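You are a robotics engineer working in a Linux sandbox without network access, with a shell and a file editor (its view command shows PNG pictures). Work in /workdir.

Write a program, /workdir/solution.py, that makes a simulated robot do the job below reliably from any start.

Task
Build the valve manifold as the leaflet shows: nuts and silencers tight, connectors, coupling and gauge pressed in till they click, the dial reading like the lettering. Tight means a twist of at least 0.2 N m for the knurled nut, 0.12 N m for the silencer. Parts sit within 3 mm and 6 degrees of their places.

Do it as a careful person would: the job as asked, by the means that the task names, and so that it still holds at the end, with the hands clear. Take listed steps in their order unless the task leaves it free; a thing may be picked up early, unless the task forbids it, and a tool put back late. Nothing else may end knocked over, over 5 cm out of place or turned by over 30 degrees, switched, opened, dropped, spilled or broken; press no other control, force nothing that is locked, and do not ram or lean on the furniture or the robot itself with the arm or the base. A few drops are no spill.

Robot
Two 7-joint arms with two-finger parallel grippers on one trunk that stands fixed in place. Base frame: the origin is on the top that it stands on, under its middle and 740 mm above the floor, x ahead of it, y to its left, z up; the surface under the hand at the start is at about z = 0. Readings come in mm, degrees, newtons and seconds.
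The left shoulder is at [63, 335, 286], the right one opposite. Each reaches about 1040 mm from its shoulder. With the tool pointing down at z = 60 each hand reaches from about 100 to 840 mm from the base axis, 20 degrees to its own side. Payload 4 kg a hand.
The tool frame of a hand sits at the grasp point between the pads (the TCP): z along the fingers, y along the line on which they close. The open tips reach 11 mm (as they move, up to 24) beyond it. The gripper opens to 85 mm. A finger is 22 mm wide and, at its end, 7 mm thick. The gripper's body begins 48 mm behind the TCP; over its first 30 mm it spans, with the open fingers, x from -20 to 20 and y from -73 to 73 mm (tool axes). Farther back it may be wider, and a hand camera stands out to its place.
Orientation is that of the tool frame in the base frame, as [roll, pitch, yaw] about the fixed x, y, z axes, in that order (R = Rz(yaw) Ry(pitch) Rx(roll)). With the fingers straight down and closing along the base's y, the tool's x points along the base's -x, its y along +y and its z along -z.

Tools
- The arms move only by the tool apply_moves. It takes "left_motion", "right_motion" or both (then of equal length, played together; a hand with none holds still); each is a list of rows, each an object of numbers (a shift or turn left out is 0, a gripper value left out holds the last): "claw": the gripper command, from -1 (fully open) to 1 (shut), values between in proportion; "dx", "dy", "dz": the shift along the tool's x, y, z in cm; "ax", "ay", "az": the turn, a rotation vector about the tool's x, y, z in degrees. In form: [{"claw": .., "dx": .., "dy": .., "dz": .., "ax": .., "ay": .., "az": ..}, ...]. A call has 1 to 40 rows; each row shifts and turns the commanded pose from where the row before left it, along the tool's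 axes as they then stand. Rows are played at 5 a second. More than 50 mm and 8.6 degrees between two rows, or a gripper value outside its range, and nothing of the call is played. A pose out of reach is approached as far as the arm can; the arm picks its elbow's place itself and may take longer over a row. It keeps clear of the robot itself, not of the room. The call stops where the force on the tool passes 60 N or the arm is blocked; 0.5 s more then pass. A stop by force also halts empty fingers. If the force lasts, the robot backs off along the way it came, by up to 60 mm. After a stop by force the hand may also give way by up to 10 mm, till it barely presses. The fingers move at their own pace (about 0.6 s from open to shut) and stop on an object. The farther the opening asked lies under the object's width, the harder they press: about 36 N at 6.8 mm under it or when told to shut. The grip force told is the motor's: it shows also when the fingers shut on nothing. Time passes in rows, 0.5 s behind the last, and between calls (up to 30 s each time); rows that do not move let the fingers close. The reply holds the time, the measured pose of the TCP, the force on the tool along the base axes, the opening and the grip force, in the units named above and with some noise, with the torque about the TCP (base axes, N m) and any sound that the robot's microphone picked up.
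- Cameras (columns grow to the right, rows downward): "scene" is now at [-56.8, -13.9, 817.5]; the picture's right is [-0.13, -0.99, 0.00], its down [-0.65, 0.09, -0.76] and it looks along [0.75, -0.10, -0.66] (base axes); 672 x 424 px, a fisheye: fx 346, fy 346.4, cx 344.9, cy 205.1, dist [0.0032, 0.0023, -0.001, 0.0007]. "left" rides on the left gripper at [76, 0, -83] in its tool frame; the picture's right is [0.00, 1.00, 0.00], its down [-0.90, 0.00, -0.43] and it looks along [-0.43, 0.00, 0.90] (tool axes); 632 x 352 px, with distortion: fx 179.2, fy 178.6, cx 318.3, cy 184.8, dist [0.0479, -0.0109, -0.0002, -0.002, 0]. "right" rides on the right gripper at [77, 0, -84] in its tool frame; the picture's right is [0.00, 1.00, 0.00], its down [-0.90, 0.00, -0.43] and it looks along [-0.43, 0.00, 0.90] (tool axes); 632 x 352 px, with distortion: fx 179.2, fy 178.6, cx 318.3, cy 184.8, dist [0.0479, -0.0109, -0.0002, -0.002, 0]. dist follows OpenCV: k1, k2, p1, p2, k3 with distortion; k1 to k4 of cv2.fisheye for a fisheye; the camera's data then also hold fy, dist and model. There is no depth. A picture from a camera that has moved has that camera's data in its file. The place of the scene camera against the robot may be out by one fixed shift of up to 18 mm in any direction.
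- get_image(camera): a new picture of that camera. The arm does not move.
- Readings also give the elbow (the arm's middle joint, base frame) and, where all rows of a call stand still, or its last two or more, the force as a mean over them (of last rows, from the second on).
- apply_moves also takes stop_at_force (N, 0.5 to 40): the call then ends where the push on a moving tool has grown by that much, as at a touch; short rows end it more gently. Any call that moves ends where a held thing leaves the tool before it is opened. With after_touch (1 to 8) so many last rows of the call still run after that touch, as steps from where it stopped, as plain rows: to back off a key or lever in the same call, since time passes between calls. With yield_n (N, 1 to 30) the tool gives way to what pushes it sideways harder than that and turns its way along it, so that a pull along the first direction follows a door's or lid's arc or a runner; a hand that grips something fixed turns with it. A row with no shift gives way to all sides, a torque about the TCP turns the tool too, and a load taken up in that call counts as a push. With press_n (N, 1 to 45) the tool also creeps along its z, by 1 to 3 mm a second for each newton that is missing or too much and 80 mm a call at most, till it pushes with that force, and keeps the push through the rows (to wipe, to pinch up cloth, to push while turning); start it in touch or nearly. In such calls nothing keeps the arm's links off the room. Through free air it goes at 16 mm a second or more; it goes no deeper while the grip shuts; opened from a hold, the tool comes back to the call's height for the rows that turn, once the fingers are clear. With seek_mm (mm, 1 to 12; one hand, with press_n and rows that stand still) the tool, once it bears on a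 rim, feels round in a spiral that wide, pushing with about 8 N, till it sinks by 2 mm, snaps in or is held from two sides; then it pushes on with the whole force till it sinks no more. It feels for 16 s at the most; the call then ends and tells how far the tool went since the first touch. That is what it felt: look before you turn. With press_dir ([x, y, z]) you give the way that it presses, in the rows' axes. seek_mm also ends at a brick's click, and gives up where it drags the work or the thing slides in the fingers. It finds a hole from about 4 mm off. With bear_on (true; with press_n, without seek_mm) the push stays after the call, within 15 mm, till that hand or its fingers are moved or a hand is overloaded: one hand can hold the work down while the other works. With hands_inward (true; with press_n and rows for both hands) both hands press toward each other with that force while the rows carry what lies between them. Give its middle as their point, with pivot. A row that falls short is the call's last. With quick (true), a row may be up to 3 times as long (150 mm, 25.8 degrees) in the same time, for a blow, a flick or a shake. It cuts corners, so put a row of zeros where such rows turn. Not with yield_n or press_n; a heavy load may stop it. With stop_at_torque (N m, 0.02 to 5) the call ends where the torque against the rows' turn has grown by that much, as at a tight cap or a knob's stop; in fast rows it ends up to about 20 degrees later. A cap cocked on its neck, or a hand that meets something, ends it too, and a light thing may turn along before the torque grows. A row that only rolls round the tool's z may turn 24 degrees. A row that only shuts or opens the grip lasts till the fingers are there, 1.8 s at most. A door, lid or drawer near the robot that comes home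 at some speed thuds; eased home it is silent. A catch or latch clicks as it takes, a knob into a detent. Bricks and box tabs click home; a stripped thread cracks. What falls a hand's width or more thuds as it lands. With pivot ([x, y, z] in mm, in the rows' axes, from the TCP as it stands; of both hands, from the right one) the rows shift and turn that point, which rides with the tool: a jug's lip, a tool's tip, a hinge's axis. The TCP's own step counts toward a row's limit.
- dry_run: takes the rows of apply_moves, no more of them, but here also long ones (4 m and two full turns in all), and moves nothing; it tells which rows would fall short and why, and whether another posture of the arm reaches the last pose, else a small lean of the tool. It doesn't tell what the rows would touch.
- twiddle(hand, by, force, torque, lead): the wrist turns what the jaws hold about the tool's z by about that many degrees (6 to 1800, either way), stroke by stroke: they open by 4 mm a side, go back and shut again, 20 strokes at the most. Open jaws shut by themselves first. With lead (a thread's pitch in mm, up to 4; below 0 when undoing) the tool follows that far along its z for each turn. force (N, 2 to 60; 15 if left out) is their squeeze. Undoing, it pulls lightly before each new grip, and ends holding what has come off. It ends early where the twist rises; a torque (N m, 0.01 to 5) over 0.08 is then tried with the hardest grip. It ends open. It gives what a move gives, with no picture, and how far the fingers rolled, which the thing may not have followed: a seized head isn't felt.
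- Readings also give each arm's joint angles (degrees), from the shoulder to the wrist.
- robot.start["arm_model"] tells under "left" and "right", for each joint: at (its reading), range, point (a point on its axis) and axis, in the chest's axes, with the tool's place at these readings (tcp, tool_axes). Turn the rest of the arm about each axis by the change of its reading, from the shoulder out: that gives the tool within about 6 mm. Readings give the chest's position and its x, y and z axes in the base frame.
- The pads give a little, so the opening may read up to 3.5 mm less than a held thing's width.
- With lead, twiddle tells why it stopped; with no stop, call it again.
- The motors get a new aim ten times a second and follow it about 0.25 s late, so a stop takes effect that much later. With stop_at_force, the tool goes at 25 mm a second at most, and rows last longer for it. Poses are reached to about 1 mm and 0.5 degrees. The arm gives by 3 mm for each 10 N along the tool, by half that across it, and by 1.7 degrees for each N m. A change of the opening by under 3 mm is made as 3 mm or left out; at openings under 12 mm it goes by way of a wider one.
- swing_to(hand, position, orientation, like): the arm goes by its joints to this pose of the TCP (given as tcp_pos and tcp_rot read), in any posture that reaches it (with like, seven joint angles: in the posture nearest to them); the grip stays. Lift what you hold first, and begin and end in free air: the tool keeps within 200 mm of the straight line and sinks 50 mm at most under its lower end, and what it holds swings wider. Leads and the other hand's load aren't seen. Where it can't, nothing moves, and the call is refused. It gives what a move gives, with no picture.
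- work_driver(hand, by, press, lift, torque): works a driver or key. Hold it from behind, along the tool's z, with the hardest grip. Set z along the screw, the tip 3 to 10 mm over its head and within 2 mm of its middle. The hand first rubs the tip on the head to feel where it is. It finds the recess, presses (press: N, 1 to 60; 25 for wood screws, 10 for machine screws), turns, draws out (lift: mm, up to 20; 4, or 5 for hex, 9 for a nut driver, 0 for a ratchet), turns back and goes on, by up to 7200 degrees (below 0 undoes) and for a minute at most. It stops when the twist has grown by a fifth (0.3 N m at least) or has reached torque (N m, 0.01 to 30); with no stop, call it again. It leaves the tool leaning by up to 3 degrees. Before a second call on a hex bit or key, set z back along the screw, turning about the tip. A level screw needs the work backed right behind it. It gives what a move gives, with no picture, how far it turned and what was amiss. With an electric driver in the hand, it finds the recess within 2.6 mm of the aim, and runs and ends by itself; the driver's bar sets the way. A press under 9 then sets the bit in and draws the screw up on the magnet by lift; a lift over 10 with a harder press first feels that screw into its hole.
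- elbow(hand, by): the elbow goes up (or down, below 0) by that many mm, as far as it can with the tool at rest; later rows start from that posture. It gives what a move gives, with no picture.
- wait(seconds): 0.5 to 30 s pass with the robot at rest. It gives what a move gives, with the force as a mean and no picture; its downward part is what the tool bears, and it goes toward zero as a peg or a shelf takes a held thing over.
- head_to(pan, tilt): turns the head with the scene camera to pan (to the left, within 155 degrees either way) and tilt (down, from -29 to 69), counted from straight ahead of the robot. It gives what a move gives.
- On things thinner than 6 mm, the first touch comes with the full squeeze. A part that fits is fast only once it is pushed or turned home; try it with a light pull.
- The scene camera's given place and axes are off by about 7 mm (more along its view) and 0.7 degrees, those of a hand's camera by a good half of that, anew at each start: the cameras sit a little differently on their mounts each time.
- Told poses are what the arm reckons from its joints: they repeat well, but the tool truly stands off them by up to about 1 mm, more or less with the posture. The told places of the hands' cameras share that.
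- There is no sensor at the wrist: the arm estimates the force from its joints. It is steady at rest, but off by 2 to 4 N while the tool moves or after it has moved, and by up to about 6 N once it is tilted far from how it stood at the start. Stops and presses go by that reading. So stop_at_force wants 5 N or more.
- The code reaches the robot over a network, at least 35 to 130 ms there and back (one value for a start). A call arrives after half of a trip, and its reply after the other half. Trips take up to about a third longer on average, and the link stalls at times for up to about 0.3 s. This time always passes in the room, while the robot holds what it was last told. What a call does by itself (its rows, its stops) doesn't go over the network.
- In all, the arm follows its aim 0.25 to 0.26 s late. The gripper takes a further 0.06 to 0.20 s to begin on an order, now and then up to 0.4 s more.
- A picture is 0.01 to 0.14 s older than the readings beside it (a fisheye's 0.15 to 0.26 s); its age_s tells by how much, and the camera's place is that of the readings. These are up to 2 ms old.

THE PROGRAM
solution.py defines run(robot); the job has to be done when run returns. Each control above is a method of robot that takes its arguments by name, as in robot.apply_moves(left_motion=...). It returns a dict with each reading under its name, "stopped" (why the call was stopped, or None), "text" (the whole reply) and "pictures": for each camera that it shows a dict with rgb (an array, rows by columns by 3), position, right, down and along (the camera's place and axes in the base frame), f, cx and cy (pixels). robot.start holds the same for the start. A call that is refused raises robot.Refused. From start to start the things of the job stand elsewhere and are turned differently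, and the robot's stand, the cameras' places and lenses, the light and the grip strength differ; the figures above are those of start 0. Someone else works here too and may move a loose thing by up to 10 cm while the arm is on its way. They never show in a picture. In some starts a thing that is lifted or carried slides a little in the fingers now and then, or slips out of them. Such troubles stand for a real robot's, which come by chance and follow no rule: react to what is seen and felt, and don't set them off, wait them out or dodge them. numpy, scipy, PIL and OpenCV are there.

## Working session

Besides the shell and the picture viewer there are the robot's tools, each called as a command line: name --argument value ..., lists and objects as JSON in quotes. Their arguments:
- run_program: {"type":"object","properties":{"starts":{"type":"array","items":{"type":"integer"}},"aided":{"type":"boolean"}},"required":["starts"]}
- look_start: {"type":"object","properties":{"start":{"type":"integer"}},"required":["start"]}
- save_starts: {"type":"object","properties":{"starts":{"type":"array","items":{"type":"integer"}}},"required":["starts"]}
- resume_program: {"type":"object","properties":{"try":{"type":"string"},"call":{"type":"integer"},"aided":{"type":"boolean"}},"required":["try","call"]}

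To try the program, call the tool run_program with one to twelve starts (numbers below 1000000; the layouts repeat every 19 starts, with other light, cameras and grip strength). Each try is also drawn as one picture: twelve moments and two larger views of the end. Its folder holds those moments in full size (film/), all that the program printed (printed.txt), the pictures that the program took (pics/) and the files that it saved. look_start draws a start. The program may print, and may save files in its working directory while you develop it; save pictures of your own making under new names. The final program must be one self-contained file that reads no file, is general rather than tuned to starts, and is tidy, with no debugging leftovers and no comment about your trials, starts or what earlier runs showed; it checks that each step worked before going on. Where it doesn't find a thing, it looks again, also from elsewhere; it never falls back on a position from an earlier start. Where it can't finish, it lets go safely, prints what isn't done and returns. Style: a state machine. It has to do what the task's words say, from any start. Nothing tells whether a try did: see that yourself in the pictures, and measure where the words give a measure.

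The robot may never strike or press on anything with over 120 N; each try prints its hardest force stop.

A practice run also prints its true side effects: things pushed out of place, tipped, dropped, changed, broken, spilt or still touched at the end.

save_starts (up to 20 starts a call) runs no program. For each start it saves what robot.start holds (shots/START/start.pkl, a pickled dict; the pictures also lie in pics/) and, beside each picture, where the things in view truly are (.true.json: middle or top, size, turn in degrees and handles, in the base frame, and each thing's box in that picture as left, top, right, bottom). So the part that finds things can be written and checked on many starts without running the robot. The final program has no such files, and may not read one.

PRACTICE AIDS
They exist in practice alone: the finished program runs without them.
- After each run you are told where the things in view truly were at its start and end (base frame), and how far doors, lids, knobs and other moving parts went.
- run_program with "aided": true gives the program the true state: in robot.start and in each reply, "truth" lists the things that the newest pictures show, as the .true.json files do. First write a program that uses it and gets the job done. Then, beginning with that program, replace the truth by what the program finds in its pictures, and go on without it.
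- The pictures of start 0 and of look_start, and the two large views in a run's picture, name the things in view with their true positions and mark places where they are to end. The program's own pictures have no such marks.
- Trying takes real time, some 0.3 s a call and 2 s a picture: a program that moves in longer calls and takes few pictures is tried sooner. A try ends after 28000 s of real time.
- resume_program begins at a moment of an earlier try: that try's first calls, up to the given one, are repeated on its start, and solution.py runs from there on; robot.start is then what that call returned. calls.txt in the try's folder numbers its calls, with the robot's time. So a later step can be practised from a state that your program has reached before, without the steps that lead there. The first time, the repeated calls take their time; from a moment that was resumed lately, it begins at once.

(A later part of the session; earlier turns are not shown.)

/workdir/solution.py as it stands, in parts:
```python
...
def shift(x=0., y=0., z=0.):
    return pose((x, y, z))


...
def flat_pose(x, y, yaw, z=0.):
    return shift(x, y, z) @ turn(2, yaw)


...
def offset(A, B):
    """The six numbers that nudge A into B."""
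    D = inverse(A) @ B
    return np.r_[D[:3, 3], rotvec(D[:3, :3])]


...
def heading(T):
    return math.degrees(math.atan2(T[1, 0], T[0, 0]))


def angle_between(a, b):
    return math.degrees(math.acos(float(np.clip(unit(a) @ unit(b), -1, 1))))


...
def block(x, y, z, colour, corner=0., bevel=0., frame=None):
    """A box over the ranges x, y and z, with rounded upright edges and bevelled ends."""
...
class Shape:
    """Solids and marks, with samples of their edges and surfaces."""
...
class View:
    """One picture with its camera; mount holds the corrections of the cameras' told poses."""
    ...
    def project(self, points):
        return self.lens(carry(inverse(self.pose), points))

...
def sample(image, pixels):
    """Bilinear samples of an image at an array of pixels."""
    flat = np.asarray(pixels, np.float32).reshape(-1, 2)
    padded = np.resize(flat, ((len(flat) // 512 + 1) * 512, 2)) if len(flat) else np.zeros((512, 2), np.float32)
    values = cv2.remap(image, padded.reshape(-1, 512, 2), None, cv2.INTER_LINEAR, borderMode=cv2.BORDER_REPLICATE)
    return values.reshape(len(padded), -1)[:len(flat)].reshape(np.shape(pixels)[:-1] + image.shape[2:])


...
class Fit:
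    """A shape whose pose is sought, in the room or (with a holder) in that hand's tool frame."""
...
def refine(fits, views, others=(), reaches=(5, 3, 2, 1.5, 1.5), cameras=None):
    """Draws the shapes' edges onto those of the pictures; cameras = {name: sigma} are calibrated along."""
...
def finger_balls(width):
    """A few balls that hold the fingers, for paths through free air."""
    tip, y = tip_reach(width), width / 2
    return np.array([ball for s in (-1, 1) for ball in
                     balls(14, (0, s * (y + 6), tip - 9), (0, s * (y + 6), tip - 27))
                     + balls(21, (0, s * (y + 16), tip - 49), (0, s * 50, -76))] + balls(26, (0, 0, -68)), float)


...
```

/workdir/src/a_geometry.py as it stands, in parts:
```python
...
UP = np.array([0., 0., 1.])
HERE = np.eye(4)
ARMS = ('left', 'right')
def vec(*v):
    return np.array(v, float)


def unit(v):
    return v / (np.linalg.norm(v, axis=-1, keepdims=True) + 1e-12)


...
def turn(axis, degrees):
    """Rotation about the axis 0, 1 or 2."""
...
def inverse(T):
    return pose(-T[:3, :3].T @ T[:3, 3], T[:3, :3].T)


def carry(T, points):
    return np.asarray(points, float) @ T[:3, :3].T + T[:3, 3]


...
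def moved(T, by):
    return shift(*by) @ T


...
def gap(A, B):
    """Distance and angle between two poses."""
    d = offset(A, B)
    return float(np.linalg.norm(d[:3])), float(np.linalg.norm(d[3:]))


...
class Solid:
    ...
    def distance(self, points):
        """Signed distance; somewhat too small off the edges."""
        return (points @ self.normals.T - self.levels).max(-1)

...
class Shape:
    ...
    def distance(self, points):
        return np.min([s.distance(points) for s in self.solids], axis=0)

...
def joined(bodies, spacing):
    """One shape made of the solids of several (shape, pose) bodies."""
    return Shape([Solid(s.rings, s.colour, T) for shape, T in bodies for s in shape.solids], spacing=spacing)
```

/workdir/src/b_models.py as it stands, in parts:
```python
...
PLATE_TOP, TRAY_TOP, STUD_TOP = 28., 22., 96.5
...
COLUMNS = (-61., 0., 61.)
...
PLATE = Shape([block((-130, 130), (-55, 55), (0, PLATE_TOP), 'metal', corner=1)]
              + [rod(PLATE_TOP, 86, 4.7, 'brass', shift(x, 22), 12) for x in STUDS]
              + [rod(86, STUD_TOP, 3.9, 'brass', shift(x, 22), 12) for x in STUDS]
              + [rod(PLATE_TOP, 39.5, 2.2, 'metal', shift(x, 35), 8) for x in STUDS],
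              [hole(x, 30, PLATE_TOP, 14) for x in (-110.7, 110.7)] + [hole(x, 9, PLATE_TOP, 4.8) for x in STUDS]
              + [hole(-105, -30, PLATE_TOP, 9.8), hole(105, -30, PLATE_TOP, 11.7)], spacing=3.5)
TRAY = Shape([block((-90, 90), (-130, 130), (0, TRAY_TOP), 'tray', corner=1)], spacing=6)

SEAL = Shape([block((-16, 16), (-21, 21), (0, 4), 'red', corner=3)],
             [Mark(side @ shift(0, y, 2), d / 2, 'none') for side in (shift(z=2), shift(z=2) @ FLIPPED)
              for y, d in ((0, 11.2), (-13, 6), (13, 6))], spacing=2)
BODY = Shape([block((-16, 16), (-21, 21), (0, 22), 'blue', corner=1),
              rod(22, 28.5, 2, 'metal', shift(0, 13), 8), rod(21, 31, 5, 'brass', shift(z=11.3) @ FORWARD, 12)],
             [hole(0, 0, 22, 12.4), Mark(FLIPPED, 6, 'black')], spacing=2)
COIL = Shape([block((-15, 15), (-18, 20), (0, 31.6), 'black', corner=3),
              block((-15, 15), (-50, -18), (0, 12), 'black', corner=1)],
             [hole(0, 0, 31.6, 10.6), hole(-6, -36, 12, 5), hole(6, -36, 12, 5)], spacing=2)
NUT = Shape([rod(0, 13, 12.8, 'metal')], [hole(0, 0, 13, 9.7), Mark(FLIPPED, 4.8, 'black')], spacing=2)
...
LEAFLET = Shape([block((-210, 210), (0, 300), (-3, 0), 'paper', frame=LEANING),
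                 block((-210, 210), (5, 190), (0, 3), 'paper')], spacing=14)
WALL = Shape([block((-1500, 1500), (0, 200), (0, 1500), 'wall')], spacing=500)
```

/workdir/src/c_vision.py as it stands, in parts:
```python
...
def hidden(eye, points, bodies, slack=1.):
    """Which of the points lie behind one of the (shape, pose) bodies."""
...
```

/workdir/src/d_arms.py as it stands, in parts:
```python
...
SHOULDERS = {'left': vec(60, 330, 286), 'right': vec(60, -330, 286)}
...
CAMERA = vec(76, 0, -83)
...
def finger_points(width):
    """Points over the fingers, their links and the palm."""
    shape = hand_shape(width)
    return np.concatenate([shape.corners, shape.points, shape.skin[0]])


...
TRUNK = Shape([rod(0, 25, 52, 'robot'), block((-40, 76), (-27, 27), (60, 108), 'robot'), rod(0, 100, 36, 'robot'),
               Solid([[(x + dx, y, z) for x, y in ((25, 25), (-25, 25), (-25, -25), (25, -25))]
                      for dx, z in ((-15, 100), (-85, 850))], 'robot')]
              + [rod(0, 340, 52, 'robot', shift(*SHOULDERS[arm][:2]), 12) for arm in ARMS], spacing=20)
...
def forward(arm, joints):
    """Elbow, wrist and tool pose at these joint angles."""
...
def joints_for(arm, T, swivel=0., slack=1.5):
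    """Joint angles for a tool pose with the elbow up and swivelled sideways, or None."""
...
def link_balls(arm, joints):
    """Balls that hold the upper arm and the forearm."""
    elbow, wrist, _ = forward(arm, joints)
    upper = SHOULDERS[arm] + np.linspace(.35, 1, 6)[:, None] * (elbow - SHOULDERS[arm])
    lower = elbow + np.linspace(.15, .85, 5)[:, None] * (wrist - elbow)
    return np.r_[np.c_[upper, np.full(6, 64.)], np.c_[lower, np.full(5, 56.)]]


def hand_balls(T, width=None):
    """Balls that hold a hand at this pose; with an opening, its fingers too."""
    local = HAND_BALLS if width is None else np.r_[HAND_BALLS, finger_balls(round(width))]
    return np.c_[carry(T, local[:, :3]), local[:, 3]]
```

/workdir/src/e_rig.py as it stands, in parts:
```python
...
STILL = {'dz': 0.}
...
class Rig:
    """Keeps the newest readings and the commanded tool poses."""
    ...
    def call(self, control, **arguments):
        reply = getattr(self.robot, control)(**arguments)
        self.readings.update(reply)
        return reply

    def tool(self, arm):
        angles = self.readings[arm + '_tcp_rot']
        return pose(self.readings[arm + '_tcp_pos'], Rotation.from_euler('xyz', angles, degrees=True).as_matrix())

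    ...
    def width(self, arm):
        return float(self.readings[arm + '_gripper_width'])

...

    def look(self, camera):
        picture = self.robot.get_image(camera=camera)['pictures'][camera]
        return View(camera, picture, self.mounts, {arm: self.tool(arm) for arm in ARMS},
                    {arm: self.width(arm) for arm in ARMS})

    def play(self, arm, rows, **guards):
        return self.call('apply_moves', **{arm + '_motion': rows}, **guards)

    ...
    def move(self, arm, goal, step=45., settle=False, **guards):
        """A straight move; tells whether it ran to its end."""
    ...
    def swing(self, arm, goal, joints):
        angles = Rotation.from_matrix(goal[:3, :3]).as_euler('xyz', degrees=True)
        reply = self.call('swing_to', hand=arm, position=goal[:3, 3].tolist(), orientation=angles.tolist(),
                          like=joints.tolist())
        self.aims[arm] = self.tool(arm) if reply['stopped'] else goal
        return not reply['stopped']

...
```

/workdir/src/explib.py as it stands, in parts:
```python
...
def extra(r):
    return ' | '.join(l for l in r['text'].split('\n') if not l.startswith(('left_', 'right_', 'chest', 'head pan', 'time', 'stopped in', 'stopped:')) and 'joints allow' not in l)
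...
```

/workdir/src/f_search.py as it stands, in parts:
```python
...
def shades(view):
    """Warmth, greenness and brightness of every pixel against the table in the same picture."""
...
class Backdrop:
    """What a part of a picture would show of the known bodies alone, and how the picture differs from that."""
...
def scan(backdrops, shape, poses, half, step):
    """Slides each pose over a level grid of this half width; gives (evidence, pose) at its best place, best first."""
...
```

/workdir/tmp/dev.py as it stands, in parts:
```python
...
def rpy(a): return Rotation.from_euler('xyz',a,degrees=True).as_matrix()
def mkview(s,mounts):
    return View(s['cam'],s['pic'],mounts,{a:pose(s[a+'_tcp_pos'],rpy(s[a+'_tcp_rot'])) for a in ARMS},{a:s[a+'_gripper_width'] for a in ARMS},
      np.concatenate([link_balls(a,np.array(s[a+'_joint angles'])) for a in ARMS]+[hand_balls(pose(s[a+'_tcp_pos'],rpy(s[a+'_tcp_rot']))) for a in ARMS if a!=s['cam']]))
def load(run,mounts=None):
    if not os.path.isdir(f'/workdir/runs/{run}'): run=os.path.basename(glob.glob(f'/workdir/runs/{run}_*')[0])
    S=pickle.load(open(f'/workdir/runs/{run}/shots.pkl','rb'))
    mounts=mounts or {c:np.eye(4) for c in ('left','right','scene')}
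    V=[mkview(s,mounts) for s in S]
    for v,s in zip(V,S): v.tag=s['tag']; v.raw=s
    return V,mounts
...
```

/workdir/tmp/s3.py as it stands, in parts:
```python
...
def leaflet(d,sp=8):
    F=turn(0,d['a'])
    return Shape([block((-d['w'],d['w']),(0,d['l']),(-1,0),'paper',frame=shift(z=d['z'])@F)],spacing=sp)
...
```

View /workdir/tmp/m.png

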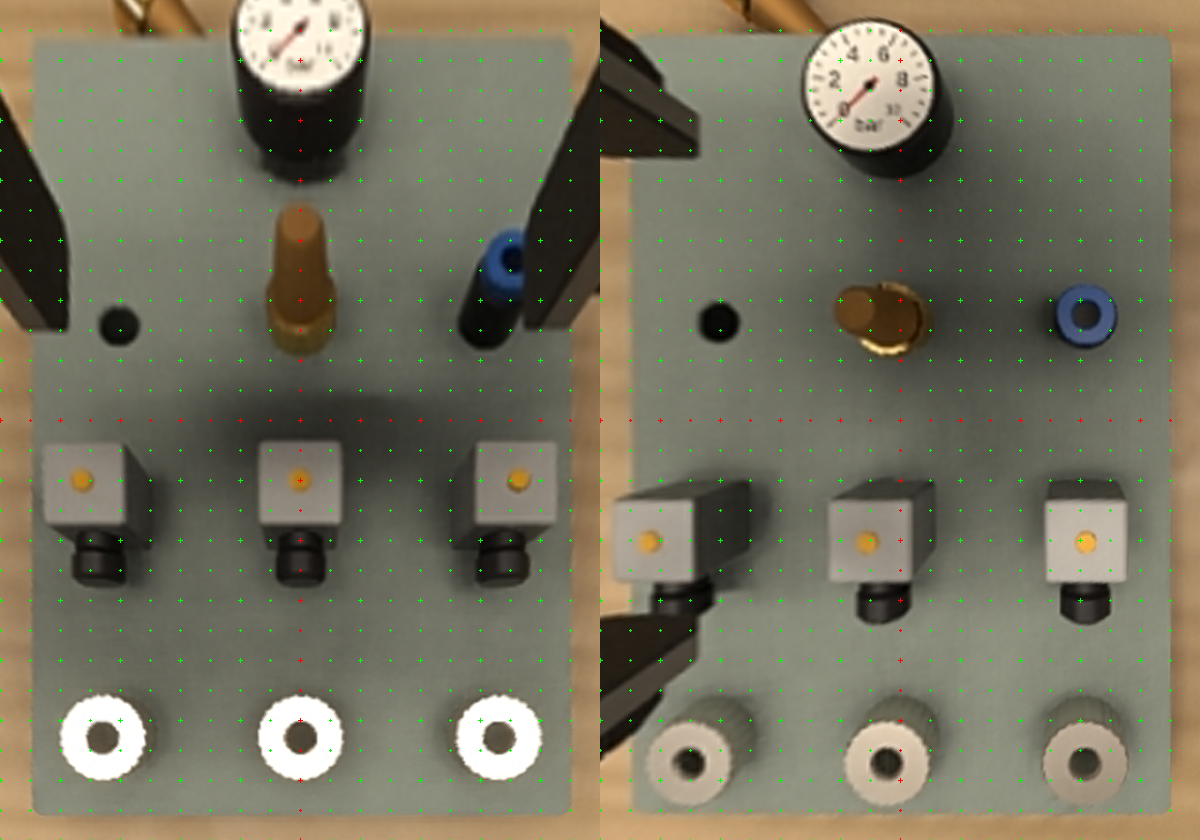

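```bash
cd /workdir && cat > src/g_plan.py <<'E'


# ---------------------------------------------------------------------------
# Free space: postures, views and ways through the air
# ---------------------------------------------------------------------------

SAFE_LEVEL = 122.


def down(yaw=0., pitch=0.):
    """The fingers pointing down, leaning toward the yaw by the pitch; the camera is on the other side."""
    return turn(2, yaw) @ turn(1, 180 - pitch)


def as_balls(points, radius=0.):
    return np.c_[points, np.full(len(points), radius)]


def travel(a, b):
    return float(np.abs(a - b).max())


class Space:
    """What one arm has to keep clear of."""

    def __init__(self, arm, bodies, other_arm, joints, refused=()):
        self.arm, self.joints, self.refused = arm, joints, refused
        self.bodies = list(bodies) + [(TRUNK, HERE)]
        self.frames = [inverse(T) for _, T in self.bodies]
        self.middles = np.array([carry(T, shape.middle) for shape, T in self.bodies])
        self.radii = np.array([shape.radius for shape, _ in self.bodies])
        self.other_arm = other_arm

    def clearance(self, balls, limit):
        """Least distance from the balls to the table and the bodies, up to the limit."""
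        centres, radii = balls[:, :3], balls[:, 3]
        least = min(limit, (centres[:, 2] - radii).min())
        boxed = np.clip(self.middles, centres.min(0), centres.max(0))
        for i in np.flatnonzero(np.linalg.norm(boxed - self.middles, axis=1) < self.radii + radii.max() + limit):
            shape, local = self.bodies[i][0], carry(self.frames[i], centres)
            near = np.maximum(shape.low - local, local - shape.high).max(1) - radii < least
            if near.any():
                least = min(least, (shape.distance(local[near]) - radii[near]).min())
        return least

    def arm_clearance(self, joints, load=None, limit=60.):
        """Clearance of links and hand, and of the balls of a load (tool frame), along a list of postures."""
        balls = []
        for q in joints:
            T = forward(self.arm, q)[2]
            balls += [link_balls(self.arm, q), hand_balls(T)]
            if load is not None:
                balls.append(np.c_[carry(T, load[:, :3]), load[:, 3]])
        balls = np.concatenate(balls)
        apart = np.linalg.norm(balls[:, None, :3] - self.other_arm[:, :3], axis=2) - balls[:, 3:] - self.other_arm[:, 3]
        return min(self.clearance(balls, limit), apart.min() - 15)

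    def postures(self, poses, margin=8., load=None):
        """Joint angles for tool poses that follow one another, or None."""
        if any(arm == self.arm and (np.array(gap(T, P)) < (12, 8)).all() for arm, P in self.refused for T in poses):
            return None
        for swivel in (0, 25, -25, 50, -50):
            joints = [joints_for(self.arm, T, swivel, 4.) for T in poses]
            if any(q is None for q in joints) or max(travel(q, joints[0]) for q in joints) > 100:
                continue
            if self.arm_clearance(joints, load, margin) >= margin:
                return joints
        return None

    def fingers_clear(self, T, width, margin, lifts=(0.,)):
        """Whether the fingers keep the margin at their sides, and stay above what lies under them."""
        points = carry(T, finger_points(round(width))) + (0, 0, margin)
        return all(self.clearance(as_balls(points + lift * way_out(T)), margin) >= margin for lift in lifts)

    def viewpoint(self, target, distance, load, yaws=range(0, 360, 30), away_from=(), margin=25.):
        """A tool pose, with its joints, whose camera sees the target from above; near to the present posture."""
        options = []
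        for yaw, (pitch, slant) in itertools.product(yaws, ((0, 10), (15, 10), (30, 5), (45, 0), (-20, 20))):
            T = down(yaw, pitch)
            eye = target - distance * (T @ turn(1, -slant))[:3, 2]
            T = moved(T, eye - T[:3, :3] @ CAMERA)
            joints = joints_for(self.arm, T)
            if joints is not None:
                likeness = sum(max(0., 120 - gap(T, P)[1]) ** 2 / 30 for P in away_from)
                options.append((travel(joints, self.joints) + 3 * abs(pitch) + likeness, len(options), T, eye))
        for _, _, T, eye in sorted(options):
            joints = self.postures([T], margin, load)
            if joints and not hidden(eye, target[None], self.bodies, 110.)[0]:
                return T, joints[0]
        return None

    def route(self, goal, load, margin):
        """Postures between which the joints can turn evenly, from the present one to the goal; or None."""
        start = self.joints
        margin = min(self.arm_clearance([start, goal], load, margin), margin) - 2

        @functools.lru_cache(maxsize=None)
        def free(a, b):
            steps = np.linspace(a, b, 2 + int(travel(vec(*a), vec(*b)) / 2.5))
            return self.arm_clearance(steps, load, margin) >= margin

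        def raised(joints, by):
            return joints_for(self.arm, moved(forward(self.arm, joints)[2], (0, 0, by)))

        def detours():
            yield []
            middle = (start + goal) / 2
            for by in (50, 110, 190):
                yield from ([raised(middle, by)], [raised(start, by)], [raised(goal, by)],
                            [raised(start, by), raised(goal, by)])
            for reach, height in itertools.product((400, 300), (330, 420, 250)):
                drawn_in = [self.drawn_in(q, reach, height) for q in (start, middle, goal)]
                yield from (drawn_in[1:2], drawn_in[::2], [raised(start, 80)] + drawn_in[::2] + [raised(goal, 80)])

        for stations in detours():
            if all(q is not None for q in stations):
                path = [tuple(q) for q in [start] + stations + [goal]]
                if all(free(a, b) for a, b in zip(path, path[1:])):
                    return stations + [goal]
        return None

    def drawn_in(self, joints, reach, height):
        """The hand pointing down near its shoulder, in the direction in which the wrist lies at these joints."""
        x, y, _ = forward(self.arm, joints)[1] - SHOULDERS[self.arm]
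        near = self.outward(math.degrees(math.atan2(y, x)), reach, height)
        return None if near is None else np.r_[near[:6], joints[6]]

    def outward(self, azimuth, reach, height):
        place = SHOULDERS[self.arm] * (1, 1, 0) + carry(turn(2, azimuth), (reach, 0, height))
        return joints_for(self.arm, moved(down(azimuth + 180), place))


def way_out(T):
    """The direction nearest to straight up that runs along the pads."""
    return unit(UP - T[2, 1] * T[:3, 1])
E
python - <<'E'
exec(open('/workdir/tmp/dev.py').read())
for arm in ARMS:
    for yaw in (0,90,180,270):
        print(arm,yaw,joints_for(arm,moved(down(yaw),(400,SHOULDERS[arm][1],300))))
print(down(0,30)[:3,:3])
E
```

```text
left 0 None
left 90 [  0.     5.51   0.   102.14   0.    72.34  90.  ]
left 180 [ -0.     5.51   0.   102.14   0.    72.34   0.  ]
left 270 [ -0.     5.51  -0.   102.14  -0.    72.34 -90.  ]
right 0 None
right 90 [ -0.     5.51  -0.   102.14  -0.    72.34 -90.  ]
right 180 [  0.     5.51  -0.   102.14  -0.    72.34  -0.  ]
right 270 [  0.     5.51   0.   102.14   0.    72.34  90.  ]
[[-0.87  0.    0.5 ]
 [ 0.    1.    0.  ]
 [-0.5   0.   -0.87]]
```

```bash
cd /workdir && python - <<'E'
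p='src/g_plan.py'; s=open(p).read()
old=s[s.index("        for yaw, (pitch, slant) in itertools.product"):s.index("        for _, _, T, eye in sorted(options):")]
new='''        for yaw, (pitch, slant) in itertools.product(range(0, 360, 30), VIEW_LEANS):
            T = down(yaw, pitch)
            eye = target - distance * (T @ turn(1, -slant))[:3, 2]
            T = moved(T, eye - T[:3, :3] @ CAMERA)
            joints = joints_for(self.arm, T)
            if joints is not None:
                cost = travel(joints, self.joints) + 2 * abs(pitch) + 4 * abs(abs(pitch + slant) - obliquity)
                cost += sum(max(0., 130 - gap(T, P)[1]) ** 2 / 25 for P in unlike)
                options.append((cost, len(options), T, eye))
'''
s=s.replace(old,new)
s=s.replace("def viewpoint(self, target, distance, load, yaws=range(0, 360, 30), away_from=(), margin=25.):","def viewpoint(self, target, distance, load, margin, unlike=(), obliquity=10.):")
s=s.replace('''        """A tool pose, with its joints, whose camera sees the target from above; near to the present posture."""''','''        """A tool pose, with its joints, whose camera sees the target: near the present one, unlike some others."""''')
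s=s.replace("SAFE_LEVEL = 122.\n","SAFE_LEVEL = 122.\nVIEW_LEANS = ((0, 10), (0, 25), (15, 20), (30, 15), (-20, 10), (-35, 5), (-45, 0))\n")
open(p,'w').write(s)

p='src/e_rig.py'; s=open(p).read()
old=s[s.index("    def look(self, camera):"):s.index("    def play(self")]
new='''    def limbs(self, arm, fingers=True):
        """Balls that hold an arm with its hand."""
        return np.r_[link_balls(arm, self.joints(arm)), hand_balls(self.tool(arm), self.width(arm) if fingers else None)]

    def look(self, camera):
        picture = self.call('get_image', camera=camera)['pictures'][camera]
        limbs = [link_balls(arm, self.joints(arm)) if arm == camera else self.limbs(arm, False) for arm in ARMS]
        return View(camera, picture, self.mounts, {arm: self.tool(arm) for arm in ARMS},
                    {arm: self.width(arm) for arm in ARMS}, np.concatenate(limbs))

'''
s=s.replace(old,new)
open(p,'w').write(s)

p='src/b_models.py'; s=open(p).read()
s=s.replace("TRAY = Shape([block((-90, 90), (-130, 130), (0, TRAY_TOP), 'tray', corner=1)], spacing=6)","""VALVE_TRAY = Shape([block((-90, 90), (-130, 130), (0, TRAY_TOP), 'tray', corner=1)], spacing=6)
FITTING_TRAY = Shape(VALVE_TRAY.solids, spacing=6)""")
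open(p,'w').write(s)
E
cat > src/h_bench.py <<'E'


# ---------------------------------------------------------------------------
# What is known of the bench
# ---------------------------------------------------------------------------

NAMES = {PLATE: 'manifold plate', VALVE_TRAY: 'tray of valve parts', FITTING_TRAY: 'tray of fittings',
         LEAFLET: 'leaflet'}
APRONS = {PLATE: Shape([block((-155, 155), (-80, 80), (-1, 0), 'wood')], spacing=50),
          LEAFLET: Shape([block((-250, 250), (-40, 0), (-1, 0), 'wood')], spacing=50)}


def on_level(mm, degrees):
    """The expected error of a pose that can only shift and turn on its level."""
    return mm, mm, .05, .02, .02, degrees


class Part:
    """A part with its pose on a base: the plate, a tray, or the table (None)."""

    def __init__(self, kind, base=None, local=None):
        self.kind, self.base, self.local = kind, base, local


class Bench:
    def __init__(self):
        self.places = {}
        self.parts = []

    def pose(self, part):
        return part.local if part.base is None else self.places[part.base] @ part.local

    def bodies(self, *but):
        """Every known thing as (shape, pose), but for some parts, or some fixtures with what is on them."""
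        parts = [p for p in self.parts if p not in but and p.base not in but and p.base in (None, *self.places)]
        return ([(shape, T) for shape, T in self.places.items() if shape not in but]
                + [(part.kind.shape, self.pose(part)) for part in parts])

    def outfit(self, fixture, spacing):
        """A fixture as it looks from afar: with its parts, and with the table around it."""
        bodies = [(part.kind.shape, part.local) for part in self.parts if part.base is fixture]
        return joined([(fixture, HERE)] + bodies + [(APRONS[f], HERE) for f in APRONS if f is fixture], spacing)

    def seek_fixture(self, fixture, views, poses, half, step):
        """Finds a fixture within a half width of the poses; tells how well its edges match."""
        others = self.bodies(fixture)
        backdrops = [Backdrop(view, others, table='any') for view in views]
        found = scan(backdrops, self.outfit(fixture, 20 if fixture is LEAFLET else 7), poses, half, step)
        tries = found[:2] + [item for item in found if gap(item[1], found[0][1])[1] > 170][:1]
        riders = [(part.kind.shape, part.local) for part in self.parts if part.base is fixture]
        merits = []
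        for evidence, T in tries:
            fit = Fit(fixture, T, on_level(20, 6))
            refine([fit], views, others + [(shape, T @ local) for shape, local in riders], (10, 8, 6, 4, 3, 2, 2))
            merits.append((fit.match * max(evidence, 0) ** 2, len(merits), fit))
        fit = max(merits)[2]
        self.places[fixture] = fit.pose
        return fit.match

    def seek_wall(self, views):
        """Finds the wall where the table ends behind the leaflet."""
        backdrops = [Backdrop(view, self.bodies(WALL), table='any') for view in views]
        x, y = np.meshgrid(np.arange(-500, 1100, 10.), np.arange(150, 450, 4.))
        lines = []
        for angle in range(-12, 13):
            T = self.places[LEAFLET] @ turn(2, angle)
            points, steps = carry(T, np.stack([x, y, 0 * x], -1)), 0
            for backdrop in backdrops:
                seen = backdrop.evidence('wood', points) != 0
                wood = sample(shades(backdrop.view), backdrop.view.project(points)) @ vec(1, 0, .25)
                steps += np.where(seen[:-4] & seen[4:], np.clip(wood[:-4] - wood[4:], -.3, .3), 0).sum(1)
            lines.append((steps.max(), angle, T @ shift(y=y[steps.argmax() + 2, 0])))
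        self.places[WALL] = max(lines)[2]
E
cat > src/e11.py <<'E'

class K:
    def __init__(s, shape): s.shape = shape
class Setback(Exception): pass
class Job:
    def __init__(self, robot):
        self.rig, self.bench = Rig(robot), Bench()
        self.arm, self.margin, self.refused = None, 50., []
        for x in COLUMNS:
            self.bench.parts += [Part(K(sh), VALVE_TRAY, shift(x, y, z)) for sh, y, z in ((SEAL,-98.7,29),(BODY,-18.5,22),(COIL,89.4,22))]
            self.bench.parts.append(Part(K(NUT), FITTING_TRAY, shift(x, -104.7, 22)))
    def space(self, arm, *but):
        other = ARMS[1 - ARMS.index(arm)]
        return Space(arm, self.bench.bodies(*but), self.rig.limbs(other), self.rig.joints(arm), self.refused)
    def load(self, arm): return finger_balls(round(self.rig.width(arm)))
    def go(self, arm, T, joints):
        stations = self.space(arm).route(joints, self.load(arm), self.margin)
        if stations is None: raise Setback('no way')
        for q in stations:
            goal = T if q is stations[-1] else forward(arm, q)[2]
            t = self.rig.readings['time']; q0 = self.rig.joints(arm)
            self.rig.swing(arm, goal, q)
            print('  swing', arm, goal[:3, 3].round(), 'travel', round(travel(q, q0)), 'dt', round(self.rig.readings['time'] - t, 1), 'off', np.round(gap(goal, self.rig.tool(arm)), 1), 'dq', round(travel(q, self.rig.joints(arm)), 1), self.rig.readings['stopped'] or '')
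    def park(self, arm):
        space, options = self.space(arm), []
        work = np.array([self.bench.places[f][:3, 3] for f in (PLATE, VALVE_TRAY, FITTING_TRAY)])
        for azimuth in range(-80, 81, 10):
            joints = space.outward(azimuth, 250, 380)
            if joints is not None and space.arm_clearance([joints], self.load(arm)) > 45:
                options.append((-np.linalg.norm(work - forward(arm, joints)[1], axis=1).min(), azimuth, joints))
        for _, _, joints in sorted(options):
            if space.route(joints, self.load(arm), self.margin):
                return self.go(arm, forward(arm, joints)[2], joints)
    def use(self, arm):
        if arm != self.arm:
            self.park(ARMS[1 - ARMS.index(arm)]); self.arm = arm
    def look_at(self, target, distance, tag, unlike=(), obliquity=10):
        point = self.space(self.arm).viewpoint(target, distance, self.load(self.arm), self.margin, unlike, obliquity)
        if point is None: print('no viewpoint', tag); return None
        try: self.go(self.arm, *point)
        except (Setback, self.rig.robot.Refused) as e: print('FAILED', tag, e); return None
        a = self.rig.tool(self.arm); TAG[0] = tag
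        v = self.rig.look(self.arm); self.rig.play(self.arm, [STILL]); print('   creep', np.round(gap(a, self.rig.tool(self.arm)), 2)); return v
    def main(self):
        rig, bench = self.rig, self.bench
        for arm, T in (('left', moved(down(20), (130, 540, 360))), ('right', moved(down(180), (270, -260, 360)))):
            rig.move(arm, moved(rig.aims[arm], (0, 0, 370 - rig.aims[arm][2, 3]))); rig.swing(arm, T, joints_for(arm, T))
        scene = []; TAG[0] = 'scene'
        for pan, t in ((-40, 62), (5, 65), (45, 58)):
            rig.call('head_to', pan=pan, tilt=t); rig.call('wait', seconds=.5); scene.append(rig.look('scene'))
        for f in (VALVE_TRAY, FITTING_TRAY, LEAFLET, PLATE):
            m = bench.seek_fixture(f, scene, [flat_pose(400, 100, a) for a in range(-180, 180, 6)], (450, 750), 10)
            print(NAMES[f], desc(bench.places[f]), round(m, 2))
        bench.seek_wall(scene); print('t', rig.readings['time'])
        arm = min(ARMS, key=lambda a: np.linalg.norm(SHOULDERS[a] - bench.places[FITTING_TRAY][:3, 3]))
        self.use(arm); views = []
        for k, (x, ob) in enumerate(((0, 10), (-70, 30), (70, 10), (0, 30))):
            v = self.look_at(carry(bench.places[PLATE], (x, 0, 28)), 300 if k == 0 else 240, 'plate', [u.tools[arm] for u in views], ob)
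            if v is None: continue
            views.append(v)
            if len(views) == 1:
                T = bench.places[PLATE]
                m = bench.seek_fixture(PLATE, views, [T @ turn(2, a + b) for a in (0, 180) for b in range(-9, 10, 3)], 80, 5); print('plate', desc(bench.places[PLATE]), round(m, 2))
        fit = Fit(PLATE, bench.places[PLATE], on_level(10, 3))
        refine([fit], views, bench.bodies(PLATE), (8, 6, 4, 3, 2, 1.5, 1.5), {arm: (4, 4, 4, .5, .5, .5)}); bench.places[PLATE] = fit.pose
        print('calib', desc(fit.pose), round(fit.match, 2), offset(HERE, rig.mounts[arm]), 't', rig.readings['time'])
        views = []
        for x, y in ((-70, -110), (-70, 110), (70, 110), (70, -110)):
            v = self.look_at(carry(bench.places[FITTING_TRAY], (x, y, 0)), 300, 'B')
            if v is None: continue
            views.append(v)
            if len(views) == 1:
                T = bench.places[FITTING_TRAY]
                m = bench.seek_fixture(FITTING_TRAY, views, [T @ turn(2, b) for b in range(-9, 10, 3)], 80, 5); print('B', desc(bench.places[FITTING_TRAY]), round(m, 2))
        print('t', rig.readings['time'])
        EXTRA.update(mounts=rig.mounts, places={NAMES.get(f, 'wall'): T for f, T in bench.places.items()})
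def run(robot):
    try: Job(robot).main()
    finally: save()
E
cat > src/xlib.py <<'E'

import pickle, time
np.set_printoptions(precision=2, suppress=True, linewidth=170)
SHOTS, TAG, EXTRA = [], [''], {}
_look = Rig.look
def _kept_look(rig, camera):
    v = _look(rig, camera)
    d = {k: x for k, x in rig.readings.items() if k not in ('pictures', 'arm_model', 'truth', 'text')}
    pic = dict(rig.readings['pictures'][camera]); pic['png'] = cv2.imencode('.png', pic.pop('rgb'))[1]
    d.update(cam=camera, tag=TAG[0], pic=pic); SHOTS.append(d); v.number = len(SHOTS) - 1
    return v
Rig.look = _kept_look
def save():
    pickle.dump(SHOTS, open('shots.pkl', 'wb')); pickle.dump(EXTRA, open('extra.pkl', 'wb'))
def st(rig, h):
    l = rig.readings
    ex = ' | '.join(x for x in l['text'].split('\n') if not x.startswith(('left_', 'right_', 'chest', 'head pan', 'time', 'stopped in', 'stopped:')) and 'joints allow' not in x)
    return f"t{l['time']:.1f} p{l[h+'_tcp_pos']} F{l[h+'_wrist_force']} w{l[h+'_gripper_width']} g{l[h+'_grasp_force']} st:{str(l['stopped'])[:75]} {ex[:260]}"
def desc(T): return f"p{np.round(T[:3,3],1)} yaw{heading(T):.1f} tilt{angle_between(T[:3,2],UP):.1f}"
E
python - <<'E'
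p='/workdir/tmp/dev.py'; s=open(p).read()
s=s.replace("def mkview(s,mounts):\n","def mkview(s,mounts):\n    if 'png' in s['pic'] and 'rgb' not in s['pic']: s['pic']['rgb']=cv2.imdecode(s['pic']['png'],1)\n")
s=s.replace("    mounts=mounts or {c:","    if mounts is None and os.path.exists(f'/workdir/runs/{run}/extra.pkl'): mounts=pickle.load(open(f'/workdir/runs/{run}/extra.pkl','rb')).get('mounts')\n    mounts=mounts or {c:")
open(p,'w').write(s)
E
cat src/[a-h]_*.py src/xlib.py src/e11.py > solution.py; python -c "import solution"; df -h /workdir | tail -1; du -sh runs
```

```text
/dev/vda        252G  2.0G   80G   3% /
498M	runs
```

run_program --starts '[38,39,42,50]'

```text
start 38: the program crashed; ended at 32 s after 13 calls; force stops 0; side effects: none; picture: runs/014_start38/film.png
truly, at the start (base frame, mm): valve manifold middle [320.0, -192.0, 49.0], turned 3.0 degrees; seal plate middle [227.0, 262.0, 31.0], turned -88.0 degrees; valve body middle [302.0, 265.0, 37.0], turned -88.0 degrees; solenoid coil middle [400.0, 267.0, 38.0], turned -88.0 degrees; seal plate middle [229.0, 201.0, 31.0], turned -88.0 degrees; valve body middle [304.0, 204.0, 37.0], turned -88.0 degrees; solenoid coil middle [402.0, 206.0, 38.0], turned -88.0 degrees; seal plate middle [231.0, 140.0, 31.0], turned -88.0 degrees; valve body middle [306.0, 143.0, 37.0], turned -88.0 degrees; solenoid coil middle [404.0, 145.0, 38.0], turned -88.0 degrees; knurled nut middle [222.0, -339.0, 29.0], turned 180.0 degrees; coil connector middle [374.0, -508.0, 12.0], turned 4.0 degrees; knurled nut middle [222.0, -400.0, 29.0], turned 180.0 degrees; coil connector middle [175.0, -392.0, 12.0], turned -92.0 degrees; knurled nut middle [222.0, -461.0, 29.0], turned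 180.0 degrees; coil connector middle [288.0, -461.0, 31.0], turned -90.0 degrees
truly, at the end (base frame, mm): valve manifold middle [320.0, -192.0, 49.0], turned 3.0 degrees; seal plate middle [227.0, 262.0, 31.0], turned -88.0 degrees; valve body middle [302.0, 265.0, 37.0], turned -88.0 degrees; solenoid coil middle [400.0, 267.0, 38.0], turned -88.0 degrees; seal plate middle [229.0, 201.0, 31.0], turned -88.0 degrees; valve body middle [304.0, 204.0, 37.0], turned -88.0 degrees; solenoid coil middle [402.0, 206.0, 38.0], turned -88.0 degrees; seal plate middle [231.0, 140.0, 31.0], turned -88.0 degrees; valve body middle [306.0, 143.0, 37.0], turned -88.0 degrees; solenoid coil middle [404.0, 145.0, 38.0], turned -88.0 degrees; knurled nut middle [222.0, -339.0, 29.0], turned 180.0 degrees; coil connector middle [374.0, -508.0, 12.0], turned 4.0 degrees; knurled nut middle [222.0, -400.0, 29.0], turned 180.0 degrees; coil connector middle [175.0, -392.0, 12.0], turned -92.0 degrees; knurled nut middle [222.0, -461.0, 29.0], turned 180.0 degrees; coil connector middle [288.0, -461.0, 31.0], turned -90.0 degrees
tray of valve parts p[323.6 219.1  -0. ] yaw-88.8 tilt0.0 0.36
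tray of fittings p[ 332.4 -389.    -0. ] yaw88.6 tilt0.0 0.36
leaflet p[506.1  -1.1  -0. ] yaw-90.8 tilt0.0 0.45
manifold plate p[ 328.1 -180.8   -0. ] yaw4.4 tilt0.0 0.39
t 32.0
no viewpoint plate
no viewpoint plate
no viewpoint plate
no viewpoint plate
Traceback (most recent call last):
  File "solution.py", line 1215, in run
    try: Job(robot).main()
         ~~~~~~~~~~~~~~~^^
  File "solution.py", line 1202, in main
    refine([fit], views, bench.bodies(PLATE), (8, 6, 4, 3, 2, 1.5, 1.5), {arm: (4, 4, 4, .5, .5, .5)}); bench.places[PLATE] = fit.pose
    ~~~~~~^^^^^^^^^^^^^^^^^^^^^^^^^^^^^^^^^^^^^^^^^^^^^^^^^^^^^^^^^^^^^^^^^^^^^^^^^^^^^^^^^^^^^^^^^^^^
  File "solution.py", line 554, in refine
    pulls += [(offset(views[0].mounts[n], HERE), np.diag(vec(*cameras[n]) ** -2)) for n in names]
                      ~~~~~^^^
IndexError: list index out of range

start 39: the program crashed; ended at 33 s after 13 calls; force stops 0; side effects: none; picture: runs/014_start39/film.png
truly, at the start (base frame, mm): valve manifold middle [204.0, -4.0, 49.0], turned -91.0 degrees; seal plate middle [189.0, 361.0, 31.0], turned -102.0 degrees; valve body middle [263.0, 346.0, 37.0], turned -102.0 degrees; solenoid coil middle [359.0, 325.0, 38.0], turned -102.0 degrees; seal plate middle [177.0, 301.0, 31.0], turned -102.0 degrees; valve body middle [250.0, 286.0, 37.0], turned -102.0 degrees; solenoid coil middle [346.0, 266.0, 38.0], turned -102.0 degrees; seal plate middle [164.0, 242.0, 31.0], turned -102.0 degrees; valve body middle [238.0, 226.0, 37.0], turned -102.0 degrees; solenoid coil middle [333.0, 206.0, 38.0], turned -102.0 degrees; knurled nut middle [172.0, -289.0, 29.0], turned 180.0 degrees; coil connector middle [238.0, -289.0, 31.0], turned -90.0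 degrees; knurled nut middle [172.0, -350.0, 29.0], turned 180.0 degrees; coil connector middle [238.0, -350.0, 31.0], turned -90.0 degrees; knurled nut middle [172.0, -411.0, 29.0], turned 180.0 degrees; coil connector middle [238.0, -411.0, 31.0], turned -90.0 degrees
truly, at the end (base frame, mm): valve manifold middle [204.0, -4.0, 49.0], turned -91.0 degrees; seal plate middle [189.0, 361.0, 31.0], turned -102.0 degrees; valve body middle [263.0, 346.0, 37.0], turned -102.0 degrees; solenoid coil middle [359.0, 325.0, 38.0], turned -102.0 degrees; seal plate middle [177.0, 301.0, 31.0], turned -102.0 degrees; valve body middle [250.0, 286.0, 37.0], turned -102.0 degrees; solenoid coil middle [346.0, 266.0, 38.0], turned -102.0 degrees; seal plate middle [164.0, 242.0, 31.0], turned -102.0 degrees; valve body middle [238.0, 226.0, 37.0], turned -102.0 degrees; solenoid coil middle [333.0, 206.0, 38.0], turned -102.0 degrees; knurled nut middle [172.0, -289.0, 29.0], turned 180.0 degrees; coil connector middle [238.0, -289.0, 31.0], turned -90.0 degrees; knurled nut middle [172.0, -350.0, 29.0], turned 180.0 degrees; coil connector middle [238.0, -350.0, 31.0], turned -90.0 degrees; knurled nut middle [172.0, -411.0, 29.0], turned 180.0 degrees; coil connector middle [238.0, -411.0, 31.0], turned -90.0 degrees
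tray of valve parts p[272.1 290.   -0. ] yaw-101.8 tilt0.0 0.56
tray of fittings p[ 277.6 -339.8    0. ] yaw89.9 tilt0.0 0.67
leaflet p[454.9  41.2   0. ] yaw-93.4 tilt0.0 0.57
manifold plate p[208.3   5.1  -0. ] yaw-90.2 tilt0.0 0.53
t 32.9
no viewpoint plate
no viewpoint plate
no viewpoint plate
no viewpoint plate
Traceback (most recent call last):
  File "solution.py", line 1215, in run
    try: Job(robot).main()
         ~~~~~~~~~~~~~~~^^
  File "solution.py", line 1202, in main
    refine([fit], views, bench.bodies(PLATE), (8, 6, 4, 3, 2, 1.5, 1.5), {arm: (4, 4, 4, .5, .5, .5)}); bench.places[PLATE] = fit.pose
    ~~~~~~^^^^^^^^^^^^^^^^^^^^^^^^^^^^^^^^^^^^^^^^^^^^^^^^^^^^^^^^^^^^^^^^^^^^^^^^^^^^^^^^^^^^^^^^^^^^
  File "solution.py", line 554, in refine
    pulls += [(offset(views[0].mounts[n], HERE), np.diag(vec(*cameras[n]) ** -2)) for n in names]
                      ~~~~~^^^
IndexError: list index out of range

start 42: the program crashed; ended at 22 s after 13 calls; force stops 0; side effects: none; picture: runs/014_start42/film.png
truly, at the start (base frame, mm): valve manifold middle [428.0, 308.0, 49.0], turned 5.0 degrees; seal plate middle [629.0, 613.0, 31.0], turned -137.0 degrees; valve body middle [680.0, 558.0, 37.0], turned -137.0 degrees; solenoid coil middle [747.0, 486.0, 38.0], turned -137.0 degrees; seal plate middle [584.0, 571.0, 31.0], turned -137.0 degrees; valve body middle [636.0, 516.0, 37.0], turned -137.0 degrees; solenoid coil middle [702.0, 444.0, 38.0], turned -137.0 degrees; seal plate middle [540.0, 529.0, 31.0], turned -137.0 degrees; valve body middle [591.0, 474.0, 37.0], turned -137.0 degrees; solenoid coil middle [658.0, 403.0, 38.0], turned -137.0 degrees; knurled nut middle [199.0, 157.0, 29.0], turned 138.0 degrees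; coil connector middle [247.0, 113.0, 31.0], turned -132.0 degrees; knurled nut middle [158.0, 112.0, 29.0], turned 138.0 degrees; coil connector middle [374.0, 65.0, 12.0], turned 110.0 degrees; knurled nut middle [117.0, 67.0, 29.0], turned 138.0 degrees; coil connector middle [165.0, 22.0, 31.0], turned -132.0 degrees
truly, at the end (base frame, mm): valve manifold middle [428.0, 308.0, 49.0], turned 5.0 degrees; seal plate middle [629.0, 613.0, 31.0], turned -137.0 degrees; valve body middle [680.0, 558.0, 37.0], turned -137.0 degrees; solenoid coil middle [747.0, 486.0, 38.0], turned -137.0 degrees; seal plate middle [584.0, 571.0, 31.0], turned -137.0 degrees; valve body middle [636.0, 516.0, 37.0], turned -137.0 degrees; solenoid coil middle [702.0, 444.0, 38.0], turned -137.0 degrees; seal plate middle [540.0, 529.0, 31.0], turned -137.0 degrees; valve body middle [591.0, 474.0, 37.0], turned -137.0 degrees; solenoid coil middle [658.0, 403.0, 38.0], turned -137.0 degrees; knurled nut middle [199.0, 157.0, 29.0], turned 138.0 degrees; coil connector middle [247.0, 113.0, 31.0], turned -132.0 degrees; knurled nut middle [158.0, 112.0, 29.0], turned 138.0 degrees; coil connector middle [374.0, 65.0, 12.0], turned 110.0 degrees; knurled nut middle [117.0, 67.0, 29.0], turned 138.0 degrees; coil connector middle [165.0, 22.0, 31.0], turned -132.0 degrees
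tray of valve parts p[645.8 525.8  -0. ] yaw-139.4 tilt0.0 0.46
tray of fittings p[229.4  69.8   0. ] yaw-132.1 tilt0.0 0.52
leaflet p[660.8 256.    0. ] yaw-139.7 tilt0.0 0.5
manifold plate p[427.  335.8  -0. ] yaw5.5 tilt0.0 0.67
t 21.7
no viewpoint plate
no viewpoint plate
no viewpoint plate
no viewpoint plate
Traceback (most recent call last):
  File "solution.py", line 1215, in run
    try: Job(robot).main()
         ~~~~~~~~~~~~~~~^^
  File "solution.py", line 1202, in main
    refine([fit], views, bench.bodies(PLATE), (8, 6, 4, 3, 2, 1.5, 1.5), {arm: (4, 4, 4, .5, .5, .5)}); bench.places[PLATE] = fit.pose
    ~~~~~~^^^^^^^^^^^^^^^^^^^^^^^^^^^^^^^^^^^^^^^^^^^^^^^^^^^^^^^^^^^^^^^^^^^^^^^^^^^^^^^^^^^^^^^^^^^^
  File "solution.py", line 554, in refine
    pulls += [(offset(views[0].mounts[n], HERE), np.diag(vec(*cameras[n]) ** -2)) for n in names]
                      ~~~~~^^^
IndexError: list index out of range

start 50: the program crashed; ended at 24 s after 13 calls; force stops 0; side effects: none; picture: runs/014_start50/film.png
truly, at the start (base frame, mm): valve manifold middle [390.0, 401.0, 49.0], turned -178.0 degrees; seal plate middle [660.0, 623.0, 31.0], turned -129.0 degrees; valve body middle [718.0, 575.0, 37.0], turned -129.0 degrees; solenoid coil middle [794.0, 514.0, 38.0], turned -129.0 degrees; seal plate middle [621.0, 575.0, 31.0], turned -129.0 degrees; valve body middle [679.0, 528.0, 37.0], turned -129.0 degrees; solenoid coil middle [755.0, 466.0, 38.0], turned -129.0 degrees; seal plate middle [583.0, 528.0, 31.0], turned -129.0 degrees; valve body middle [641.0, 481.0, 37.0], turned -129.0 degrees; solenoid coil middle [717.0, 419.0, 38.0], turned -129.0 degrees; knurled nut middle [200.0, 169.0, 29.0], turned 135.0 degrees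; coil connector middle [280.0, 162.0, 12.0], turned -126.0 degrees; knurled nut middle [157.0, 126.0, 29.0], turned 135.0 degrees; coil connector middle [204.0, 79.0, 31.0], turned -135.0 degrees; knurled nut middle [114.0, 83.0, 29.0], turned 135.0 degrees; coil connector middle [161.0, 36.0, 31.0], turned -135.0 degrees
truly, at the end (base frame, mm): valve manifold middle [390.0, 401.0, 49.0], turned -178.0 degrees; seal plate middle [660.0, 623.0, 31.0], turned -129.0 degrees; valve body middle [718.0, 575.0, 37.0], turned -129.0 degrees; solenoid coil middle [794.0, 514.0, 38.0], turned -129.0 degrees; seal plate middle [621.0, 575.0, 31.0], turned -129.0 degrees; valve body middle [679.0, 528.0, 37.0], turned -129.0 degrees; solenoid coil middle [755.0, 466.0, 38.0], turned -129.0 degrees; seal plate middle [583.0, 528.0, 31.0], turned -129.0 degrees; valve body middle [641.0, 481.0, 37.0], turned -129.0 degrees; solenoid coil middle [717.0, 419.0, 38.0], turned -129.0 degrees; knurled nut middle [200.0, 169.0, 29.0], turned 135.0 degrees; coil connector middle [280.0, 162.0, 12.0], turned -126.0 degrees; knurled nut middle [157.0, 126.0, 29.0], turned 135.0 degrees; coil connector middle [204.0, 79.0, 31.0], turned -135.0 degrees; knurled nut middle [114.0, 83.0, 29.0], turned 135.0 degrees; coil connector middle [161.0, 36.0, 31.0], turned -135.0 degrees
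tray of valve parts p[714.3 519.6   0. ] yaw-129.1 tilt0.0 0.71
tray of fittings p[233.7  48.8   0. ] yaw-134.6 tilt0.0 0.7
leaflet p[697.1 221.9   0. ] yaw-137.6 tilt0.0 0.64
manifold plate p[408.  409.4  -0. ] yaw-177.3 tilt0.0 0.48
t 23.7
no viewpoint plate
no viewpoint plate
no viewpoint plate
no viewpoint plate
Traceback (most recent call last):
  File "solution.py", line 1215, in run
    try: Job(robot).main()
         ~~~~~~~~~~~~~~~^^
  File "solution.py", line 1202, in main
    refine([fit], views, bench.bodies(PLATE), (8, 6, 4, 3, 2, 1.5, 1.5), {arm: (4, 4, 4, .5, .5, .5)}); bench.places[PLATE] = fit.pose
    ~~~~~~^^^^^^^^^^^^^^^^^^^^^^^^^^^^^^^^^^^^^^^^^^^^^^^^^^^^^^^^^^^^^^^^^^^^^^^^^^^^^^^^^^^^^^^^^^^^
  File "solution.py", line 554, in refine
    pulls += [(offset(views[0].mounts[n], HERE), np.diag(vec(*cameras[n]) ** -2)) for n in names]
                      ~~~~~^^^
IndexError: list index out of range
```

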